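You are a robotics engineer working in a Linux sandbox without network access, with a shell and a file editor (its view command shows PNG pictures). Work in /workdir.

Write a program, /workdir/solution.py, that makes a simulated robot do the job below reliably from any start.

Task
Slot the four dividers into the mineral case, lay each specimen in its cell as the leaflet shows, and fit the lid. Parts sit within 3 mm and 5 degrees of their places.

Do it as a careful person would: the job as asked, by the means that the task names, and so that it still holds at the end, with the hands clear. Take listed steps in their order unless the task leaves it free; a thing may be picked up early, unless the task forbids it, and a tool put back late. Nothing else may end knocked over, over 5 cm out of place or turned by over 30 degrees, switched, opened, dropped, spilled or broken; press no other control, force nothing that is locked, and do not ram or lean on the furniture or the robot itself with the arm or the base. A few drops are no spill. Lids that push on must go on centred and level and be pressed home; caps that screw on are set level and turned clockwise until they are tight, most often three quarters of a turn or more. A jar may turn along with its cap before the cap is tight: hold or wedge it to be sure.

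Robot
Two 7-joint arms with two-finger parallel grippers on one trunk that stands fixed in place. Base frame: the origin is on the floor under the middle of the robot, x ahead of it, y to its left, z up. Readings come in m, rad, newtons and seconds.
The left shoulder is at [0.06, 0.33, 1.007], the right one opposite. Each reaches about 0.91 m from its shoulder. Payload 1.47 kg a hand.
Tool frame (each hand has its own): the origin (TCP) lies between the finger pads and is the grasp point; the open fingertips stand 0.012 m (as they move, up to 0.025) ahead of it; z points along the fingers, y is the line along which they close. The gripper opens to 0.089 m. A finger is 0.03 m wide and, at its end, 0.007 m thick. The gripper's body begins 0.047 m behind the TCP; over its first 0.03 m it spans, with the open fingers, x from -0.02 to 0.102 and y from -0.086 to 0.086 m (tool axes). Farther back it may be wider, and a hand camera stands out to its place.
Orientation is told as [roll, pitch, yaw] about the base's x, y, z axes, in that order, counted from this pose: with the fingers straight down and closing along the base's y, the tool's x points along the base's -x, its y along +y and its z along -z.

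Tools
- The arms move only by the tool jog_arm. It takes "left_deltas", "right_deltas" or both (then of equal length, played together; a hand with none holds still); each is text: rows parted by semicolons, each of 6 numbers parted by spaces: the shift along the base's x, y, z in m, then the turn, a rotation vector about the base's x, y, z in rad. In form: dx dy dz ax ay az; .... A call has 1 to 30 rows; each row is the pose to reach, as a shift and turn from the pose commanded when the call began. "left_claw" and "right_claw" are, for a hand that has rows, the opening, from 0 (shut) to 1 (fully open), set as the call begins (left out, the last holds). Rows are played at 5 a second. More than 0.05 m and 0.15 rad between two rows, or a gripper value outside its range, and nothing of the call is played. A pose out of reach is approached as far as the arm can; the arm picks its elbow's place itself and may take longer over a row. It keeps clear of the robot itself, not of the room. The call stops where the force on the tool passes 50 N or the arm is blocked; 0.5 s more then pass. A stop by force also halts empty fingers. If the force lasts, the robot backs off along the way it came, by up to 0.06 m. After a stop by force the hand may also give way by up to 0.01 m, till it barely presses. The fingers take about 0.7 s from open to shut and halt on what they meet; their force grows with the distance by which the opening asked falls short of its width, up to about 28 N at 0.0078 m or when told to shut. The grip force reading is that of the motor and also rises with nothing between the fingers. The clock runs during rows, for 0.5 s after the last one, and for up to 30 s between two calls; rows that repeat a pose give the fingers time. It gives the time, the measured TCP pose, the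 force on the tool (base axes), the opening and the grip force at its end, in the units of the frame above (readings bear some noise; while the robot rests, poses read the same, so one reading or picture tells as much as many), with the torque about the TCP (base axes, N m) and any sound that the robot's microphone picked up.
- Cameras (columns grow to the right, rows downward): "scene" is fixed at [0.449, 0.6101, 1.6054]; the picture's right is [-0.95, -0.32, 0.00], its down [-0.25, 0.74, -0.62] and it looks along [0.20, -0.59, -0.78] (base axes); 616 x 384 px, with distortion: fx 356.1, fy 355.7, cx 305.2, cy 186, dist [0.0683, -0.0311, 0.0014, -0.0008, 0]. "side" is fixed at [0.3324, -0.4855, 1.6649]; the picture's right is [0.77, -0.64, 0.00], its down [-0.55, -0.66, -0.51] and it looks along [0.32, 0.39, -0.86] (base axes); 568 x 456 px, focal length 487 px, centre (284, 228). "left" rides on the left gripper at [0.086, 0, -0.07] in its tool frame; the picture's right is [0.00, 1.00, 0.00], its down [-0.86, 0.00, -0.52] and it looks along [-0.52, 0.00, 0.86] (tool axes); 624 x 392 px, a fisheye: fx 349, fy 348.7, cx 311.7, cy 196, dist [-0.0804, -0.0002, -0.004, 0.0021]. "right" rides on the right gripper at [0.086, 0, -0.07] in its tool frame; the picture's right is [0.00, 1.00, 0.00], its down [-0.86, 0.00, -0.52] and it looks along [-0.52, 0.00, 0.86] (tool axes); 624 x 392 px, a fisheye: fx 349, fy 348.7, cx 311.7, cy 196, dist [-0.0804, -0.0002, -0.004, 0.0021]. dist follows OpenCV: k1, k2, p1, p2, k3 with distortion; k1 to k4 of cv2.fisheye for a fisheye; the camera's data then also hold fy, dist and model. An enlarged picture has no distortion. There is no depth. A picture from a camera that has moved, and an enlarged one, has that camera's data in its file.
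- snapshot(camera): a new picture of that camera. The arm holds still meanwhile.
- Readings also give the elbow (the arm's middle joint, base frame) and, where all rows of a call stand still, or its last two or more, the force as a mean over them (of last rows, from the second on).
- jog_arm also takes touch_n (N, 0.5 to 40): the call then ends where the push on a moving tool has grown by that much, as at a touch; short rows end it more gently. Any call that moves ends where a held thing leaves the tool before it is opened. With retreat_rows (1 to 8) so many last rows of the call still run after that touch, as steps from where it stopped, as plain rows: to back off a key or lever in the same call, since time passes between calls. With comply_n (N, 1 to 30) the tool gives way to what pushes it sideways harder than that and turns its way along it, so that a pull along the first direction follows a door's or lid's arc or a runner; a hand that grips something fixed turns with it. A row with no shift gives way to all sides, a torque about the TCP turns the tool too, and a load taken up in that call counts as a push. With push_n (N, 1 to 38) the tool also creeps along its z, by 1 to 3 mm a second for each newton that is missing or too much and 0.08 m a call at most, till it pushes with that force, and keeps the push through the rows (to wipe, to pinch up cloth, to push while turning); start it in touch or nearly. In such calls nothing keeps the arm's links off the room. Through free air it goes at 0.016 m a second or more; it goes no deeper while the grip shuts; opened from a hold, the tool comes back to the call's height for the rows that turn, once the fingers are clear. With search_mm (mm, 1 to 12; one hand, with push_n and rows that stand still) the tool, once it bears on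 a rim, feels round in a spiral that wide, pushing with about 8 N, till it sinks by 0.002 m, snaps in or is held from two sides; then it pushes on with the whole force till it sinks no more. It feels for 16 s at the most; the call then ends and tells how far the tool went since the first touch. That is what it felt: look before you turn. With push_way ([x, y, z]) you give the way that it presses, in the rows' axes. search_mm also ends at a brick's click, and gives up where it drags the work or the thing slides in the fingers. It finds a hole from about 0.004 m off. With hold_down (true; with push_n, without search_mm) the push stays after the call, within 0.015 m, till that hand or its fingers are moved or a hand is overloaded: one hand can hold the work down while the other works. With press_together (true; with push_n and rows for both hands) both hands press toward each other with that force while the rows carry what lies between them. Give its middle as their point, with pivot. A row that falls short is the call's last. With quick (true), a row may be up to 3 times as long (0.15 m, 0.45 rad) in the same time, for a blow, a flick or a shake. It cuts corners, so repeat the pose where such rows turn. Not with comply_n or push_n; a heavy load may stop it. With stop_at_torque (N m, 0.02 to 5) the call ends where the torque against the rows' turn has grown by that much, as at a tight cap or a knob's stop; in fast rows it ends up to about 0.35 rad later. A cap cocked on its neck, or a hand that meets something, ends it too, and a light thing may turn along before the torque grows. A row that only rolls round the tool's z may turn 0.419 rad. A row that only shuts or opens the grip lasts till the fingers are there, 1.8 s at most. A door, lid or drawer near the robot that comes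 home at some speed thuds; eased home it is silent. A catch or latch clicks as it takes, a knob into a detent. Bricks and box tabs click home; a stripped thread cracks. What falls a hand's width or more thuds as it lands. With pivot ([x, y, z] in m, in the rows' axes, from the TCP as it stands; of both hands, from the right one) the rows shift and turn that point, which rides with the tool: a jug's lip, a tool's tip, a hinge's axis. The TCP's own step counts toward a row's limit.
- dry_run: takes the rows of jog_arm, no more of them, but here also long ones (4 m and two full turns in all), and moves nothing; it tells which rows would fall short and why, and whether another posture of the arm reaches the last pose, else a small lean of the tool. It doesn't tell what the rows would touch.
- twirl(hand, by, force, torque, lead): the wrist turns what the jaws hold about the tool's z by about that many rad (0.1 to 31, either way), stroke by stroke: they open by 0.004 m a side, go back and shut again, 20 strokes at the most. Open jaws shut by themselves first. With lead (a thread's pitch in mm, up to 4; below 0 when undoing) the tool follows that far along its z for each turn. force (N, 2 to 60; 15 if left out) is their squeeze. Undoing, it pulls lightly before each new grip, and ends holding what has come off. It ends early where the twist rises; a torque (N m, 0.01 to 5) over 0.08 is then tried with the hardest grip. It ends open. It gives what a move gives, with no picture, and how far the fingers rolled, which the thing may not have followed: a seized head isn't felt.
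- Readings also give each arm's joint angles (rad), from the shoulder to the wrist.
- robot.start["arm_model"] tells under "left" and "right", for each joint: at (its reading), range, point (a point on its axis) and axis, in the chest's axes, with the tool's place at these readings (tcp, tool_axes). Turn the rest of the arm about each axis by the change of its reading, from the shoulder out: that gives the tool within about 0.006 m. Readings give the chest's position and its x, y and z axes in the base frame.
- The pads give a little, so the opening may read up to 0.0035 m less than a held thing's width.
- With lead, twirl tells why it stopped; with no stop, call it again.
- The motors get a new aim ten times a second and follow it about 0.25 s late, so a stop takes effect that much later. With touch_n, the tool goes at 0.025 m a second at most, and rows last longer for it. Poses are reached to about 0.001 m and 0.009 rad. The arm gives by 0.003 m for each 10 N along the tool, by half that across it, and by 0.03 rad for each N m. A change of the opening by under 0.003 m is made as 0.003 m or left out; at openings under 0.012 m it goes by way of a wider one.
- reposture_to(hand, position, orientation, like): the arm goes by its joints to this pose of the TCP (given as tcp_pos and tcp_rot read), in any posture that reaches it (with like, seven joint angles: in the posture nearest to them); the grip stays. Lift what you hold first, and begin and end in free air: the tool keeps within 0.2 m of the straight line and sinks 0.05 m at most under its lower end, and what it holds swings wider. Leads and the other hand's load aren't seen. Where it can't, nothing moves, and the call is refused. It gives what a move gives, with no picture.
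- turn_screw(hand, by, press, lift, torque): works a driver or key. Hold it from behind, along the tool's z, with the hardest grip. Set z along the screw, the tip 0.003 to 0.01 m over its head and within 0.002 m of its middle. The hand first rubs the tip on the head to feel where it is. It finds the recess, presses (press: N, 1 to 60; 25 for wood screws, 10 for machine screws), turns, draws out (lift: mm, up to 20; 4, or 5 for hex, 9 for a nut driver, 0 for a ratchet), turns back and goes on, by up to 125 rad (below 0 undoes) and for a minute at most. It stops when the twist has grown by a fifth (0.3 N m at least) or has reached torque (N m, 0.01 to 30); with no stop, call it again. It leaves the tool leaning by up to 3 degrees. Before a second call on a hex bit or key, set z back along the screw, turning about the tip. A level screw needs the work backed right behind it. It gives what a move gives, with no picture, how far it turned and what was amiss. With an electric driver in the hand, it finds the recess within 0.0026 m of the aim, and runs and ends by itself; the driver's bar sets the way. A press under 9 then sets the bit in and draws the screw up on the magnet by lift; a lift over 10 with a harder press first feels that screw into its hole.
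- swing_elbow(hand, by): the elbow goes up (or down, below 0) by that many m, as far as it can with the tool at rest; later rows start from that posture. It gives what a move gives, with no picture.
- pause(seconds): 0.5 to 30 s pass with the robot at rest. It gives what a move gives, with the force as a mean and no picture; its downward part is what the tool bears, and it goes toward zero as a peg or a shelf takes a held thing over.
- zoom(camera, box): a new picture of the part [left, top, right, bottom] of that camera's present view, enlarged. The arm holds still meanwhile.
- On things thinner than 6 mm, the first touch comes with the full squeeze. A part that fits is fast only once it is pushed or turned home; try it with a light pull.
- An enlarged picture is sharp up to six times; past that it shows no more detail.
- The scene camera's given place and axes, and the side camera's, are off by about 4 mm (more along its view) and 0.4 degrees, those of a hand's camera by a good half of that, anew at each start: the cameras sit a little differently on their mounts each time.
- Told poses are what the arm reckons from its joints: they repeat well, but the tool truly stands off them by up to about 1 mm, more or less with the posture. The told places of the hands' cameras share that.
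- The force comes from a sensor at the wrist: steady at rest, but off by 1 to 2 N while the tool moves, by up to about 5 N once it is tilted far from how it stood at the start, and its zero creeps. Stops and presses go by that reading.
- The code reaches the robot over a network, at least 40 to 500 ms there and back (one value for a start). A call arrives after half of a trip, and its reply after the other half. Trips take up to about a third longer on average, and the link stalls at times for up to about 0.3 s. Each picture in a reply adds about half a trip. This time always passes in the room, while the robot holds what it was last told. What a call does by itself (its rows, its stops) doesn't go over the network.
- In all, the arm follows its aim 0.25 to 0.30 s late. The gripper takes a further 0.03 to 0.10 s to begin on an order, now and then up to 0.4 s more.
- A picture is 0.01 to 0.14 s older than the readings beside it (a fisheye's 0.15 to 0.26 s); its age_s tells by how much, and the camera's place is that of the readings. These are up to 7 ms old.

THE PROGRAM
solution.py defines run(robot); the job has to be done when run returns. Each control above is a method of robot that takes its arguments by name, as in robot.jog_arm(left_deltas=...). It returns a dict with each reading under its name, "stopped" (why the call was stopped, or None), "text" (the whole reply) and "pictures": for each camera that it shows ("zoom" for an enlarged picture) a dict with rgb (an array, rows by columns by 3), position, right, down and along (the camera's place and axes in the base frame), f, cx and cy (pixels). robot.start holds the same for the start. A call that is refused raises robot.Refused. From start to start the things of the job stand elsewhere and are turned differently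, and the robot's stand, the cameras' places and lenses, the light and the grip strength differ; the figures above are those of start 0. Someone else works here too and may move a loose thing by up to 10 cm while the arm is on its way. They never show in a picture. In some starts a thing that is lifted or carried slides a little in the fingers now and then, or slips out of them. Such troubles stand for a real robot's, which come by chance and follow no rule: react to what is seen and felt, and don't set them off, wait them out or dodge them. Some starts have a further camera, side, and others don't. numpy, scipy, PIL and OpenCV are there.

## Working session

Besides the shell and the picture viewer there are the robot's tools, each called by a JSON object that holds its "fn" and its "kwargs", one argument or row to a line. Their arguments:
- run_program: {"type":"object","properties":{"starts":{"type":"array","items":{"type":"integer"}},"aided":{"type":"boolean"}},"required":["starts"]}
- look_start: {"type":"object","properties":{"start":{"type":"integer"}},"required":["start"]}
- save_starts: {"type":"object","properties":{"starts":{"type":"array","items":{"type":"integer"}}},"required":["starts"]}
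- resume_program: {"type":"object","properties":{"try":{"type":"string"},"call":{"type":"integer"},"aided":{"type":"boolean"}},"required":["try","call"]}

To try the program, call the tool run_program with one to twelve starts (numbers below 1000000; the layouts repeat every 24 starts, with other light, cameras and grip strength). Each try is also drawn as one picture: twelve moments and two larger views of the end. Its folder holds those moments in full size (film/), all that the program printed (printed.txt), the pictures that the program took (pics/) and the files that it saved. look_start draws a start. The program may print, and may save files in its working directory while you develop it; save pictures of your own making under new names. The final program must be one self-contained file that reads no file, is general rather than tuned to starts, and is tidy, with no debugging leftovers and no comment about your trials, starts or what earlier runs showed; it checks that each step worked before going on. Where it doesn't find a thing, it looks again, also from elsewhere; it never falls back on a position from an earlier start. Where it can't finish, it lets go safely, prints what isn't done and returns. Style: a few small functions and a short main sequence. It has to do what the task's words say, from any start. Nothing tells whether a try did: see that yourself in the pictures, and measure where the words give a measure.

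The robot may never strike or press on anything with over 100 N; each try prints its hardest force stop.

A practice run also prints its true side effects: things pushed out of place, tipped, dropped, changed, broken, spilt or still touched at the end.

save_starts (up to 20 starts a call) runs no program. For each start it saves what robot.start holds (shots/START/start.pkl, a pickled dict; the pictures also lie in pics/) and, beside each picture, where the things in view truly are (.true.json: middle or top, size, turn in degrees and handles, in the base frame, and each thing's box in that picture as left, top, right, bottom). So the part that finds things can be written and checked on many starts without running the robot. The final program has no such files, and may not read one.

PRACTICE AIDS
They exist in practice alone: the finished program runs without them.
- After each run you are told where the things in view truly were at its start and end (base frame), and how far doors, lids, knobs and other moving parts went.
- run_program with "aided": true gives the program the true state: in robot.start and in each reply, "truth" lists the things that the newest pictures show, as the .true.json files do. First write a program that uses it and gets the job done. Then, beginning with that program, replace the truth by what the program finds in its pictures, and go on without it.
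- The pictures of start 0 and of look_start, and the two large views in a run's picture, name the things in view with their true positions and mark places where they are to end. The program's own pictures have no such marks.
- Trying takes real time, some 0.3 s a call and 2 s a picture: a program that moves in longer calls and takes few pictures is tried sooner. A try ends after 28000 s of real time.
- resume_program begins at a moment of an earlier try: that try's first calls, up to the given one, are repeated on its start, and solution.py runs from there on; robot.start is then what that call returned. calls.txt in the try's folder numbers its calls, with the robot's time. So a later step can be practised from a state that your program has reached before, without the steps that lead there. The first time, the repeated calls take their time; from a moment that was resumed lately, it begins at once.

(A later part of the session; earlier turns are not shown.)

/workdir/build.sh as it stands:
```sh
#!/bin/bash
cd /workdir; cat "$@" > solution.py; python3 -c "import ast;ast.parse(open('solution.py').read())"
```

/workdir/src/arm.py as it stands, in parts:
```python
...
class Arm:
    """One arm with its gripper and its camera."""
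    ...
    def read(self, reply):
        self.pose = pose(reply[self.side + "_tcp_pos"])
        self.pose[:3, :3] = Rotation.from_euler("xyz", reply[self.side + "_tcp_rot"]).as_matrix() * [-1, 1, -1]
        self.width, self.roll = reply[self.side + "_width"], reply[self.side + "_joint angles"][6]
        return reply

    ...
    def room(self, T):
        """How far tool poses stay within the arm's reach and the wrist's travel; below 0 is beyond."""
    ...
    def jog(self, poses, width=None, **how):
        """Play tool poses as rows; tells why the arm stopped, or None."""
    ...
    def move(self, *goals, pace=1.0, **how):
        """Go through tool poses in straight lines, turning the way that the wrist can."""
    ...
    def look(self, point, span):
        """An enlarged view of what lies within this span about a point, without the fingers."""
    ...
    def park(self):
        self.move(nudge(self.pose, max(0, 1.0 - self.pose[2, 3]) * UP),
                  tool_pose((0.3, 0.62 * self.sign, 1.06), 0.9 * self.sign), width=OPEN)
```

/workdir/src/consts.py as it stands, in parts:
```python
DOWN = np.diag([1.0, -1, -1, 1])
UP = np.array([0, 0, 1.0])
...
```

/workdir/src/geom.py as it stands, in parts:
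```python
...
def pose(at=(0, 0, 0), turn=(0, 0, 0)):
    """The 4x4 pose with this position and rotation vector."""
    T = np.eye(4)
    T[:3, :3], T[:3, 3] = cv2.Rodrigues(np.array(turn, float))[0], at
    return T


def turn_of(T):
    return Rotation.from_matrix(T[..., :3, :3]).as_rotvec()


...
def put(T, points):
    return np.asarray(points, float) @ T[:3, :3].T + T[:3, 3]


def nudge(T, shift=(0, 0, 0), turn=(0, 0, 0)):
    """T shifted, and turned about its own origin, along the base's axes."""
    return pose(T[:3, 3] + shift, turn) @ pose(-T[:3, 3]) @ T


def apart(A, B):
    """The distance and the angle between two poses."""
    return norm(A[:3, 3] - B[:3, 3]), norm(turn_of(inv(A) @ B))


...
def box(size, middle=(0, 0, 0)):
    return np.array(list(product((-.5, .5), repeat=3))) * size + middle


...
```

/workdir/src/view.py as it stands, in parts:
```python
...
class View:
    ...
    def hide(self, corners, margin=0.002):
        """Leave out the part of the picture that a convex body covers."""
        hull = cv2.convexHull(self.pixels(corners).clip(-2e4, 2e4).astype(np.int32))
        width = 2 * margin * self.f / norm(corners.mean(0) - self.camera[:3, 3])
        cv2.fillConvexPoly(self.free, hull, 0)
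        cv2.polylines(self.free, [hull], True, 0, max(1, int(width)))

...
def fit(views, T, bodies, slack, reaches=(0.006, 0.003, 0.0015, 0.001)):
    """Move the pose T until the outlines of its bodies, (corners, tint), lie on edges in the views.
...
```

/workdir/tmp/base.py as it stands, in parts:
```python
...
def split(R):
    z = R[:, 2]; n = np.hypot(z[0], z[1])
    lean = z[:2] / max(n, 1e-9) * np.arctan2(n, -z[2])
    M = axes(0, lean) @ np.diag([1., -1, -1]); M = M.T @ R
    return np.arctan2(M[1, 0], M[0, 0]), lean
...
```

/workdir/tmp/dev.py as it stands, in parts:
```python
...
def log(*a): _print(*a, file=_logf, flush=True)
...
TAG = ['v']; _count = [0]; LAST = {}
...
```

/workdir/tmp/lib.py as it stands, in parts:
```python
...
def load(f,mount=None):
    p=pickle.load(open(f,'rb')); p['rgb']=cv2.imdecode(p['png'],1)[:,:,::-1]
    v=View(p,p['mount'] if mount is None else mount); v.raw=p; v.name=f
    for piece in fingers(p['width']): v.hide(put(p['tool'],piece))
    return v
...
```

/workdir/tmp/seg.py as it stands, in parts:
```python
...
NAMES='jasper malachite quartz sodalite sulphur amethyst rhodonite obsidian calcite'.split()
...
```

View /workdir/tmp/v1.png

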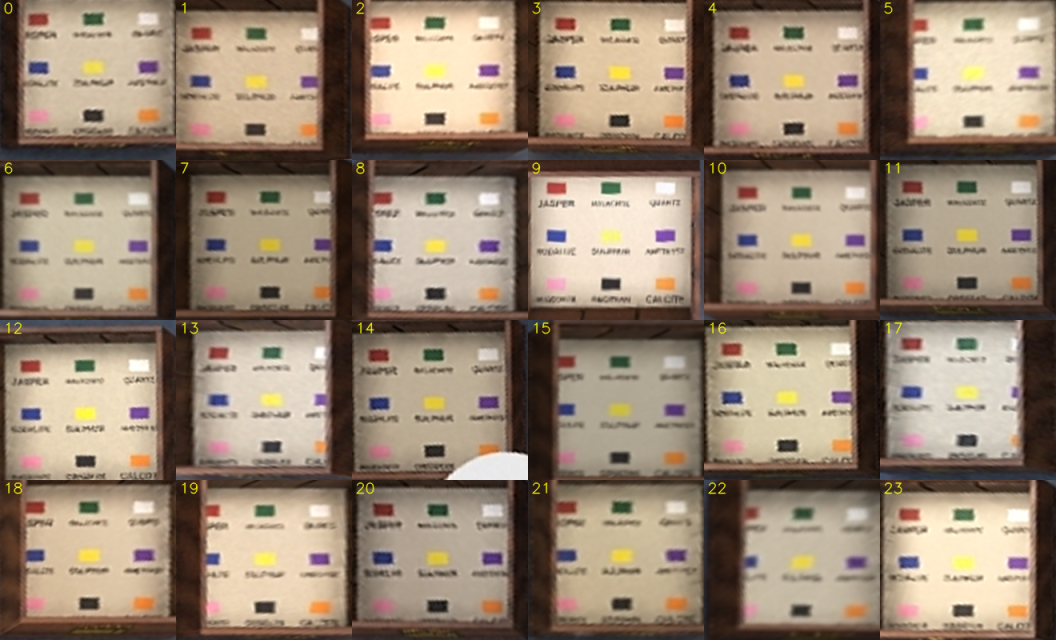

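```bash
cd /workdir; cat > tmp/mk2.py <<'E'
exec(open('/workdir/tmp/seg.py').read().rsplit("if __name__",1)[0])
import textwrap
g=pickle.load(open('tmp/goal.pkl','rb')); G={}
COL=dict(zip(NAMES,[[178,62,52],[62,110,66],[240,238,230],[68,78,160],[232,222,90],[135,80,160],[245,155,170],[55,50,48],[245,150,60]]))
s=''
for n in 'quartz malachite jasper amethyst sulphur sodalite calcite obsidian rhodonite'.split():
    V,T=g[n]; V=V.copy(); V[V[:,2]<-.0095,2]=-.0105; mid=(V.max(0)+V.min(0))/2; c=(mid[:2]+[.0033,-.0005])/2
    V[:,:2]-=c; V=V[ConvexHull(V).vertices]; V=V[np.lexsort((np.arctan2(V[:,1],V[:,0]),np.round(V[:,2]/.007)))]
    G[n]=pose([-c[0],-c[1],0])@T
    body=' '.join(','.join(str(int(round(k*1e4))) for k in v) for v in V)
    s+=f'    "{n}": ({tuple(COL[n])}, """\n'+textwrap.fill(body,116,initial_indent=' '*8,subsequent_indent=' '*8)+'"""),\n'
pickle.dump(G,open('tmp/model_to_part.pkl','wb'))
open('src/stones.py','w').write('''
# The specimens in the leaflet's order, far row first and from right to left: the colour of the mark in
# each one's cell, and its corners (x,y,z in 0.1 mm) as it lies there.
SPECIMENS = {
'''+s+'}\n')
E
python3 tmp/mk2.py; cat src/stones.py; cat tmp/summ.txt | head -30; cat runs/011_start16/printed.txt | head -30
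```

```text
# The specimens in the leaflet's order, far row first and from right to left: the colour of the mark in
# each one's cell, and its corners (x,y,z in 0.1 mm) as it lies there.
SPECIMENS = {
    "quartz": ((240, 238, 230), """
        -23,-141,-105 -12,-148,-105 84,-108,-105 96,65,-105 12,147,-105 -73,121,-105 -140,-105,-61 -18,-174,-54
        -7,-176,-55 156,-8,-43 74,147,-56 -18,170,-67 -155,45,-44 -97,-152,34 92,-133,-34 133,-93,31 25,170,24
        -157,-16,44 -59,-78,98 -3,-175,49 135,50,43 74,68,103 -80,141,47 -83,62,93 49,-92,111"""),
    "malachite": ((62, 110, 66), """
        -121,-57,-105 -5,-142,-105 108,-62,-105 110,43,-105 -19,149,-105 -119,60,-105 -143,-3,-43 -95,-162,-73
        60,-168,-47 137,-11,-44 99,128,-42 38,190,-68 -138,-29,24 -42,-186,19 -35,-191,16 1,180,29 -123,123,27
        -21,-120,104 65,-172,48 148,-12,49 83,136,48 39,90,104 -123,123,43 -128,103,36 -97,20,80 69,-59,113"""),
    "jasper": ((178, 62, 52), """
        -33,-142,-105 106,76,-105 60,136,-105 -123,-91,-65 -23,-175,-52 113,-120,-61 146,24,-62 40,171,-49
        -83,145,-59 -137,68,-44 -138,67,-60 -141,53,-61 -140,0,20 18,-174,29 125,-86,20 131,90,30 50,163,17
        -100,136,31 -115,-137,48 70,-65,103 126,95,43 126,102,40 -43,-90,117 25,115,110 -82,62,115"""),
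    "amethyst": ((135, 80, 160), """
        -124,-36,-105 -37,-147,-105 72,-124,-105 115,29,-105 34,145,-105 -71,124,-105 -141,-10,-47 -90,-154,-57
        134,-36,-50 98,133,-63 -26,168,-74 -105,-148,27 111,-132,21 -44,185,26 -135,74,28 -26,-109,103 -15,-178,44
        137,-3,52 77,69,82 72,167,42 -75,76,99 72,-59,111"""),
    "sulphur": ((232, 222, 90), """
        -114,-68,-105 8,-141,-105 77,122,-105 5,163,-105 -124,-74,-46 -28,-173,-65 129,-110,-73 152,-5,-67
        54,169,-39 -76,153,-48 -150,56,-66 65,-175,23 -108,127,27 -153,25,29 -74,-59,103 -83,-154,48 149,-75,50
        97,41,89 138,82,43 59,165,43 -35,114,98 19,-105,107"""),
    "sodalite": ((68, 78, 160), """
        -128,-3,-105 -24,-138,-105 117,-14,-105 24,143,-105 -88,119,-105 -150,-6,-71 -89,-143,-51 34,-192,-47
        126,65,-67 11,183,-63 -3,192,-67 -109,119,-59 130,-116,-31 154,49,30 51,160,31 -134,52,21 -70,-84,103
        -108,-141,37 6,-167,43 117,-90,40 81,-45,84 -73,158,44 41,101,108 -86,44,119"""),
    "calcite": ((245, 150, 60), """
        -118,-4,-105 -72,-118,-105 49,-127,-105 123,-12,-105 56,126,-105 -55,126,-105 27,-182,-49 133,-67,-58
        121,119,-39 0,178,-64 -116,118,-37 -45,-179,16 -41,-179,19 117,-94,18 158,26,17 -59,165,31 -147,-88,52
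        -1,-109,89 91,20,82 94,141,39 -51,106,104 -159,58,39 -85,-31,111"""),
    "obsidian": ((55, 50, 48), """
        -47,-124,-105 101,-89,-105 116,46,-105 55,134,-105 -103,90,-105 -130,-54,-62 141,13,-47 106,160,-37
        -56,185,-46 -148,47,-56 -50,-165,24 -15,-185,-35 115,-117,19 116,-109,26 139,21,16 78,177,31 -80,-53,94
        -108,-116,36 75,93,96 -61,160,50 -144,38,43 28,-96,117 -41,99,116"""),
    "rhodonite": ((245, 155, 170), """
        -5,-147,-105 83,-107,-105 116,50,-105 1,161,-105 -134,-107,-54 24,-185,-73 123,-77,-48 147,23,-55 84,165,-71
        -68,180,-46 -156,56,-48 -144,-44,23 59,-149,33 -124,89,21 -42,-175,41 45,-98,87 159,-19,37 78,81,97
        110,128,37 -31,178,39 -81,59,97 -57,-74,109 -49,-83,105"""),
}
===== 0 ['scene', 'right', 'left', 'side'] [0.437, 0.1551, 1.013] [0.3869, -0.2538, 1.0809] [0.002, 0.0, 0.002] [0.002, 0.0, 0.0] [-0.0001, 0.0001, 1.007] [1.0, 0.0004, 0.0]
   amethyst specimen [0.712, -0.344, 0.759] [0.036, 0.028, 0.022] 40.0 0 [0.748, 0.77]
   blue craft board [0.685, 0.005, 0.748] [0.78, 0.32, 0.016] -90.0 0 [0.74, 0.756]
   calcite specimen [0.632, -0.26, 0.759] [0.036, 0.032, 0.022] -107.0 0 [0.748, 0.77]
   glazed case lid [0.748, 0.315, 0.764] [0.222, 0.198, 0.033] 174.0 0 [0.748, 0.781]
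   jasper specimen [0.562, -0.232, 0.759] [0.035, 0.029, 0.022] 66.0 0 [0.748, 0.77]
   long divider [0.55, 0.27, 0.76] [0.207, 0.004, 0.024] -90.0 0 [0.748, 0.772]
   long divider [0.59, 0.27, 0.76] [0.207, 0.004, 0.024] -90.0 0 [0.748, 0.772]
   malachite specimen [0.667, -0.403, 0.751] [0.038, 0.029, 0.022] -151.0 0 [0.74, 0.762]
   mineral case [0.674, 0.005, 0.767] [0.222, 0.199, 0.039] -90.0 0 [0.748, 0.787]
   obsidian specimen [0.699, -0.211, 0.759] [0.037, 0.029, 0.022] -88.0 0 [0.748, 0.77]
   quartz specimen [0.708, -0.272, 0.759] [0.035, 0.031, 0.022] 8.0 0 [0.748, 0.77]
   rhodonite specimen [0.593, -0.393, 0.756] [0.036, 0.032, 0.021] 76.0 24 [0.738, 0.775]
   short divider [0.77, -0.26, 0.76] [0.183, 0.004, 0.024] -90.0 0 [0.748, 0.772]
   short divider [0.81, -0.26, 0.76] [0.183, 0.004, 0.024] -90.0 0 [0.748, 0.772]
   sodalite specimen [0.785, -0.384, 0.759] [0.038, 0.03, 0.022] -11.0 0 [0.748, 0.77]
   sulphur specimen [0.632, -0.185, 0.759] [0.034, 0.03, 0.021] -113.0 0 [0.748, 0.769]
===== 1 ['scene', 'right', 'left', 'side'] [0.4434, 0.1319, 1.0612] [0.2931, -0.6558, 1.0404] [0.0, 0.0, 0.0] [0.0, 0.0, 0.0] [0.0002, -0.0, 1.0072] [1.0, 0.0004, 0.0]
   amethyst specimen [0.595, -0.366, 0.759] [0.036, 0.028, 0.022] 63.0 0 [0.748, 0.77]
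   blue craft board [0.685, -0.045, 0.748] [0.78, 0.32, 0.016] -90.0 0 [0.74, 0.756]
   calcite specimen [0.721, -0.293, 0.759] [0.036, 0.032, 0.022] 6.0 0 [0.748, 0.77]
   glazed case lid [0.73, 0.225, 0.764] [0.222, 0.198, 0.033] -90.0 0 [0.748, 0.781]
   jasper specimen [0.657, -0.43, 0.759] [0.035, 0.029, 0.022] -156.0 0 [0.748, 0.77]
   long divider [0.55, 0.22, 0.76] [0.207, 0.004, 0.024] -90.0 0 [0.748, 0.772]
   long divider [0.59, 0.22, 0.76] [0.207, 0.004, 0.024] -90.0 0 [0.748, 0.772]
   malachite specimen [0.589, -0.245, 0.759] [0.038, 0.029, 0.022] 164.0 0 [0.748, 0.77]
   mineral case [0.675, -0.045, 0.767] [0.222, 0.199, 0.039] -90.0 0 [0.748, 0.787]
   obsidian specimen [0.75, -0.448, 0.755] [0.037, 0.029, 0.022] -38.0 26 [0.735, 0.775]
   quartz specimen [0.73, -0.241, 0.759] [0.035, 0.031, 0.022] 160.0 0 [0.748, 0.77]
   rhodonite specimen [0.563, -0.31, 0.759] [0.036, 0.032, 0.021] -104.0 0 [0.748, 0.769]
   t6 r 28 [ 0.3  -0.62  1.06] [-0.9  0.   0. ] err [ 0.2 -0.2  0.7] [-2. -1.  4.] F [0.3, -0.2, 0.3] w 0.0888 0.1 q567 [0.0, 1.367, 0.016]   
   t16 l 41 [0.6951 0.4358 0.9879] [0.   0.32 0.06] err [-0.5  0.2 -0.3] [-2. -4.  1.] F [0.5, 0.4, -0.2] w 0.0888 0.1 q567 [0.024, 0.815, -0.176]   
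   look 1 scan
   t19 l 11 [0.6968 0.1716 0.9872] [ 0.    0.32 -0.09] err [ 0.5 -0.1  0.4] [ 4. -2. -0.] F [0.3, 0.5, -0.2] w 0.0888 0.1 q567 [-0.014, 0.84, 0.25]   
   look 2 scan
   t23 l 13 [ 0.7097 -0.1338  0.8974] [-0.62  0.34 -0.24] err [ 0.7 -0.3  0. ] [-5.  4. -4.] F [0.5, 0.4, 0.0] w 0.0888 0.1 q567 [-0.175, 0.873, 0.059]   
   look 3 case
case [ 0.7256 -0.145   0.7418] [ 0.0056 -0.0014  0.0013] 0.96 [ 0.0857  0.0001 -0.0698]
   t28 l 19 [ 0.6946 -0.1278  0.8945] [0.58 0.45 0.05] err [ 0.3 -0.6  0. ] [2. 1. 3.] F [0.0, 0.2, 0.0] w 0.0888 0.1 q567 [-0.168, 1.031, 1.365]   
   look 4 case
case [ 0.7267 -0.145   0.7417] [-0.     -0.0014  0.0012] 1.0 [ 0.0857  0.0001 -0.0698]
   t36 l 36 [ 0.6958 -0.1195  0.8935] [-1.82  0.13 -0.46] err [-0.3 -0.2 -0.2] [ 2.  2. -5.] F [0.3, 0.4, -0.2] w 0.0888 0.0 q567 [-0.168, 0.922, -1.251]   
   look 5 case
case [ 0.7254 -0.1451  0.7416] [-0.0017  0.0038 -0.0002] 1.0 [ 0.0857  0.0001 -0.0698]
   t42 l 20 [ 0.6555 -0.1276  0.8804] [-3.12  0.19 -0.13] err [-0.4  0.1 -0. ] [ 1. -5. -1.] F [0.2, 0.2, 0.0] w 0.0888 0.1 q567 [-0.543, 1.098, -2.258]   
   look 6 case
case [ 0.727  -0.1438  0.742 ] [0.0004 0.0069 0.0004] 1.0 [ 0.0857  0.0001 -0.0698]
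   t50 l 32 [ 0.7097 -0.1338  0.8974] [-0.62  0.34 -0.24] err [ 0.1 -0.1  0.2] [ 2. -4.  2.] F [0.2, 0.4, 0.2] w 0.0888 0.1 q567 [-0.173, 0.867, 0.066]   
   look 7 case
case [ 0.7255 -0.1454  0.7416] [ 0.0039 -0.0018  0.0013] 0.99 [ 0.0857  0.0001 -0.0698]
mount [-0.61  0.53 -3.82 -2.84 -0.44  3.87  0.36  0.87 -2.38  3.23  1.68 -2.83] rms 0.21798827149928166
   t53 l 14 [0.7945 0.1986 0.9625] [-0.18  0.44 -0.08] err [-0.1 -0.1  0.2] [-4.  4.  3.] F [0.3, 0.5, -0.2] w 0.0888 0.1 q567 [-0.093, 0.757, 0.049]   
   look 8 lid
   t56 l 7 [0.7901 0.2063 0.8637] [ 0.22  0.39 -0.07] err [ 0.9 -0.2  0. ] [ 5. -2. -2.] F [0.3, 0.5, 0.2] w 0.0888 0.1 q567 [-0.024, 0.609, 0.401]   
   look 9 lid
   t63 l 30 [0.3  0.62 1.06] [0.9 0.  0. ] err [ 0.6  0.  -0.1] [-3. -7.  6.] F [0.5, 0.4, -0.2] w 0.0888 0.0 q567 [-0.147, 1.377, 0.168]   
   t67 r 17 [ 0.6952 -0.4358  0.9868] [ 0.    0.32 -0.06] err [-0.2  0.  -0.2] [ 4.  2. -3.] F [-0.1, -0.1, -0.1] w 0.0888 0.1 q567 [-0.183, 0.831, -0.047]   
   look 10 scan
   t70 r 11 [ 0.6969 -0.1715  0.9862] [0.   0.32 0.09] err [-0.   0.9 -0.1] [-4. -3. -2.] F [0.1, -0.3, -0.1] w 0.0888 0.0 q567 [-0.222, 0.848, 0.379]   
   look 11 scan
```

```bash
cd /workdir; cat > tmp/exp1.py <<'E'
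COL=np.array([[178,62,52],[62,110,66],[240,238,230],[68,78,160],[232,222,90],[135,80,160],[245,155,170],[55,50,48],[245,150,60]],float)
CREAM=np.array([230,212,178.])
def tint(a,b):
    d=np.log(np.add(a,12))-np.log(np.add(b,12)); return d/(d@d)*1.5
CELLS=[(a*.06,b*.068) for a in(1,0,-1) for b in (1,0,-1)]
CASE=[(box((.198,.222,.039),(0,0,.0195)),np.array([2,0,-2.]))]+[(box((.0141,.0238,0),(*c,.009)),tint(k,CREAM)) for i,(c,k) in enumerate(zip(CELLS,COL)) if i!=2]
def facing(arm,X,d,roll,lean):
    for k in range(25):
        T = arm.facing(X, d, roll, (lean[0]+.03*k, lean[1]))
        if arm.room(T) > 0.005: break
    return T
def calibrate(arm, case):
    seen = []
    for roll, lean in ((0, (.5, 0)), (1.2, (.1, .3)), (-1.2, (.1, -.3)), (-2.5, (.05, 0)), (0, (0, 0))):
        arm.move(facing(arm,case[:3, 3], 0.25, roll * arm.sign, (lean[0], lean[1] * arm.sign)))
        view = arm.look(case[:3, 3], 0.32)
        T, support = fit([view], case, CASE, [.01, .01, .01, .03, .03, .03], (.01, .006, .003, .0015, .001))
        log('case', T[:3, 3].round(4), turn_of(T).round(4), round(support, 2))
        seen.append((view.camera, inv(view.camera) @ T))
    corners = box((.15, .15, 0))
    def misses(x):
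        return np.r_[np.ravel([put(camera @ pose(x[:3], x[3:6]) @ T, corners) - put(case @ pose([*x[6:8],0], x[8]*UP), corners) for camera, T in seen]), x[:3] * .2, x[3:6] * .2]
    x = least_squares(misses, np.zeros(9)).x
    arm.mount = pose(x[:3], x[3:6])
    log('mount', (x * 1e3).round(2), 'rms', misses(x).std() * 1e3)
    return case @ pose([*x[6:8],0], x[8]*UP)
def show(n,T): log(n,(T[:3,3]*1e3).round(2),(turn_of(T)*1e3).round(1))
def settle(arm,T):
    aim=T
    for k in range(6):
        d,a=apart(arm.pose,T)
        if d<.0003 and a<.003: break
        arm.jog([T,T])
def run(robot):
    truth = robot.start['truth']; truth=truth if isinstance(truth, list) else truth['things']
    left, right = Arm(robot, 'left'), Arm(robot, 'right')
    case = pose(np.array([t for t in truth if t['name']=='mineral case'][0]['centre']) * [1, 1, 0] + [0, 0, .748])
    right.park(); arm=left; TAG[0]='case'
    case=calibrate(arm,case)
    WOOD=np.array([2,0,-2.])
    for t,sx in zip(sorted([t for t in truth if t['name']=='long divider'],key=lambda t:-t['centre'][0]),(.03,-.03)):
        P=pose(t['centre'],np.radians(t['yaw'])*UP); B=[(box((.207,.004,.024)),WOOD)]; TAG[0]='div'
        vs=[]
        for roll,lean in((0,(0,0)),(-1.3,(0,-.5))):
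            arm.move(facing(arm,P[:3,3],.25,roll,lean)); vs.append(arm.look(P[:3,3],.26))
        P,s=fit(vs,P,B,[.005,.005,.001,.02,.005,.03],(.004,.002,.001,.001)); show('div %.2f'%s,P)
        lean=.25; g=pose((0,0,.0245-.012+.006),(0,-lean,0))@DOWN@pose((0,0,0))
        g=pose((0,0,-.004),(0,-lean,0))@DOWN@pose((0,0,-.0245))
        T=P@g
        arm.move(nudge(T,.04*UP),width=.024); TAG[0]='hover'; v=arm.look(P[:3,3],.2)
        P,s=fit([v],P,B,[.001,.003,.0003,.003,.003,.01],(.002,.001,.001)); show('div %.2f'%s,P); T=P@g
        arm.move(T,pace=.5); arm.jog([arm.pose],width=0); held=inv(arm.pose)@P; show('held',held)
        held=inv(g)@pose(((inv(P)@arm.pose@inv(g))[:3,3]*[-1,0,-1])); show('held',held)
        arm.move(nudge(arm.pose,.06*UP),pace=.6)
        G=case@pose((sx,0,.021),(0,0,-np.pi/2))
        arm.move(nudge(G@inv(held),.06*UP),nudge(G@inv(held),.034*UP))
        TAG[0]='held'
        for k in range(2):
            v=arm.look(G[:3,3],.3)
            H,s=fit([v],arm.pose@held,[(B[0][0],None)],[.0003,.001,.0003,.002,.002,.01],(.001,.0006,.0006)); show('inhand %.2f'%s,inv(arm.pose@held)@H)
            v.hide(put(H,B[0][0])); C,s=fit([v],case,CASE,[.002,.002,.001,.003,.003,.005],(.003,.0015,.001)); show('case %.2f'%s,inv(case)@C)
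            G=C@pose((sx,0,.021),(0,0,-np.pi/2)); show('rel',inv(G)@H)
            T=nudge(G@inv(H)@arm.pose,.032*UP); settle(arm,T)
        for dz in (.004,.008,.012,.02,.033):
            if arm.jog([nudge(T,-dz*UP)],touch_n=2.0): break
        log('depth',(T[2,3]-arm.pose[2,3])*1e3)
        TAG[0]='in'; arm.look(G[:3,3],.3)
        arm.jog([arm.pose],width=.016); arm.move(nudge(arm.pose,.08*UP))
        TAG[0]='after'; arm.move(facing(arm,G[:3,3],.22,0,(.4,0))); arm.look(G[:3,3],.28)
    arm.park()
E
./build.sh src/{head,consts,geom,view,arm}.py tmp/dev.py tmp/exp1.py
```

```text
(no output)
```

{"fn": "run_program", "kwargs": {
  "starts": [0,1],
  "aided": true
}}

```text
start 0: the program ran to its end; ended at 137 s after 84 calls; force stops 0; side effects: none; picture: runs/012_start0/film.png
truly, at the start (base frame, m): mineral case middle [0.674, 0.005, 0.767], turned -90.0 degrees; long divider middle [0.55, 0.27, 0.76], turned -90.0 degrees; short divider middle [0.77, -0.26, 0.76], turned -90.0 degrees; long divider middle [0.59, 0.27, 0.76], turned -90.0 degrees; short divider middle [0.81, -0.26, 0.76], turned -90.0 degrees; jasper specimen middle [0.562, -0.232, 0.759], turned 66.0 degrees; malachite specimen middle [0.667, -0.403, 0.751], turned -151.0 degrees; quartz specimen middle [0.708, -0.272, 0.759], turned 8.0 degrees; sodalite specimen middle [0.785, -0.384, 0.759], turned -11.0 degrees; sulphur specimen middle [0.632, -0.185, 0.759], turned -113.0 degrees; amethyst specimen middle [0.712, -0.344, 0.759], turned 40.0 degrees; rhodonite specimen middle [0.593, -0.393, 0.756], turned 76.0 degrees; obsidian specimen middle [0.699, -0.211, 0.759], turned -88.0 degrees; calcite specimen middle [0.632, -0.26, 0.759], turned -107.0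 degrees; glazed case lid middle [0.748, 0.315, 0.764], turned 174.0 degrees; blue craft board middle [0.685, 0.005, 0.748], turned -90.0 degrees
truly, at the end (base frame, m): mineral case middle [0.674, 0.006, 0.767], turned -90.0 degrees; long divider middle [0.644, 0.006, 0.768], turned -90.0 degrees; short divider middle [0.77, -0.26, 0.76], turned -90.0 degrees; long divider middle [0.704, 0.006, 0.768], turned -90.0 degrees; short divider middle [0.81, -0.26, 0.76], turned -90.0 degrees; jasper specimen middle [0.562, -0.232, 0.759], turned 66.0 degrees; malachite specimen middle [0.667, -0.403, 0.751], turned -151.0 degrees; quartz specimen middle [0.708, -0.272, 0.759], turned 8.0 degrees; sodalite specimen middle [0.785, -0.384, 0.759], turned -11.0 degrees; sulphur specimen middle [0.632, -0.185, 0.759], turned -113.0 degrees; amethyst specimen middle [0.712, -0.344, 0.759], turned 40.0 degrees; rhodonite specimen middle [0.593, -0.393, 0.756], turned 76.0 degrees; obsidian specimen middle [0.699, -0.211, 0.759], turned -88.0 degrees; calcite specimen middle [0.632, -0.26, 0.759], turned -107.0 degrees; glazed case lid middle [0.748, 0.315, 0.764], turned 174.0 degrees

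start 1: the program ran to its end; ended at 136 s after 83 calls; force stops 0; side effects: none; picture: runs/012_start1/film.png
truly, at the start (base frame, m): mineral case middle [0.675, -0.045, 0.767], turned -90.0 degrees; long divider middle [0.55, 0.22, 0.76], turned -90.0 degrees; short divider middle [0.77, -0.31, 0.76], turned -90.0 degrees; long divider middle [0.59, 0.22, 0.76], turned -90.0 degrees; short divider middle [0.81, -0.31, 0.76], turned -90.0 degrees; jasper specimen middle [0.657, -0.43, 0.759], turned -156.0 degrees; malachite specimen middle [0.589, -0.245, 0.759], turned 164.0 degrees; quartz specimen middle [0.73, -0.241, 0.759], turned 160.0 degrees; sodalite specimen middle [0.713, -0.371, 0.759], turned -49.0 degrees; sulphur specimen middle [0.651, -0.237, 0.759], turned -19.0 degrees; amethyst specimen middle [0.595, -0.366, 0.759], turned 63.0 degrees; rhodonite specimen middle [0.563, -0.31, 0.759], turned -104.0 degrees; obsidian specimen middle [0.75, -0.448, 0.755], turned -38.0 degrees; calcite specimen middle [0.721, -0.293, 0.759], turned 6.0 degrees; glazed case lid middle [0.73, 0.225, 0.764], turned -90.0 degrees; blue craft board middle [0.685, -0.045, 0.748], turned -90.0 degrees
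truly, at the end (base frame, m): mineral case middle [0.675, -0.045, 0.767], turned -90.0 degrees; long divider middle [0.55, 0.22, 0.76], turned -90.0 degrees; short divider middle [0.77, -0.31, 0.76], turned -90.0 degrees; long divider middle [0.705, -0.044, 0.768], turned -90.0 degrees; short divider middle [0.81, -0.31, 0.76], turned -90.0 degrees; jasper specimen middle [0.657, -0.43, 0.759], turned -156.0 degrees; malachite specimen middle [0.589, -0.245, 0.759], turned 164.0 degrees; quartz specimen middle [0.73, -0.241, 0.759], turned 160.0 degrees; sodalite specimen middle [0.713, -0.371, 0.759], turned -49.0 degrees; sulphur specimen middle [0.651, -0.237, 0.759], turned -19.0 degrees; amethyst specimen middle [0.595, -0.366, 0.759], turned 63.0 degrees; rhodonite specimen middle [0.563, -0.31, 0.759], turned -104.0 degrees; obsidian specimen middle [0.75, -0.448, 0.755], turned -38.0 degrees; calcite specimen middle [0.721, -0.293, 0.759], turned 6.0 degrees; glazed case lid middle [0.73, 0.225, 0.764], turned -90.0 degrees
```

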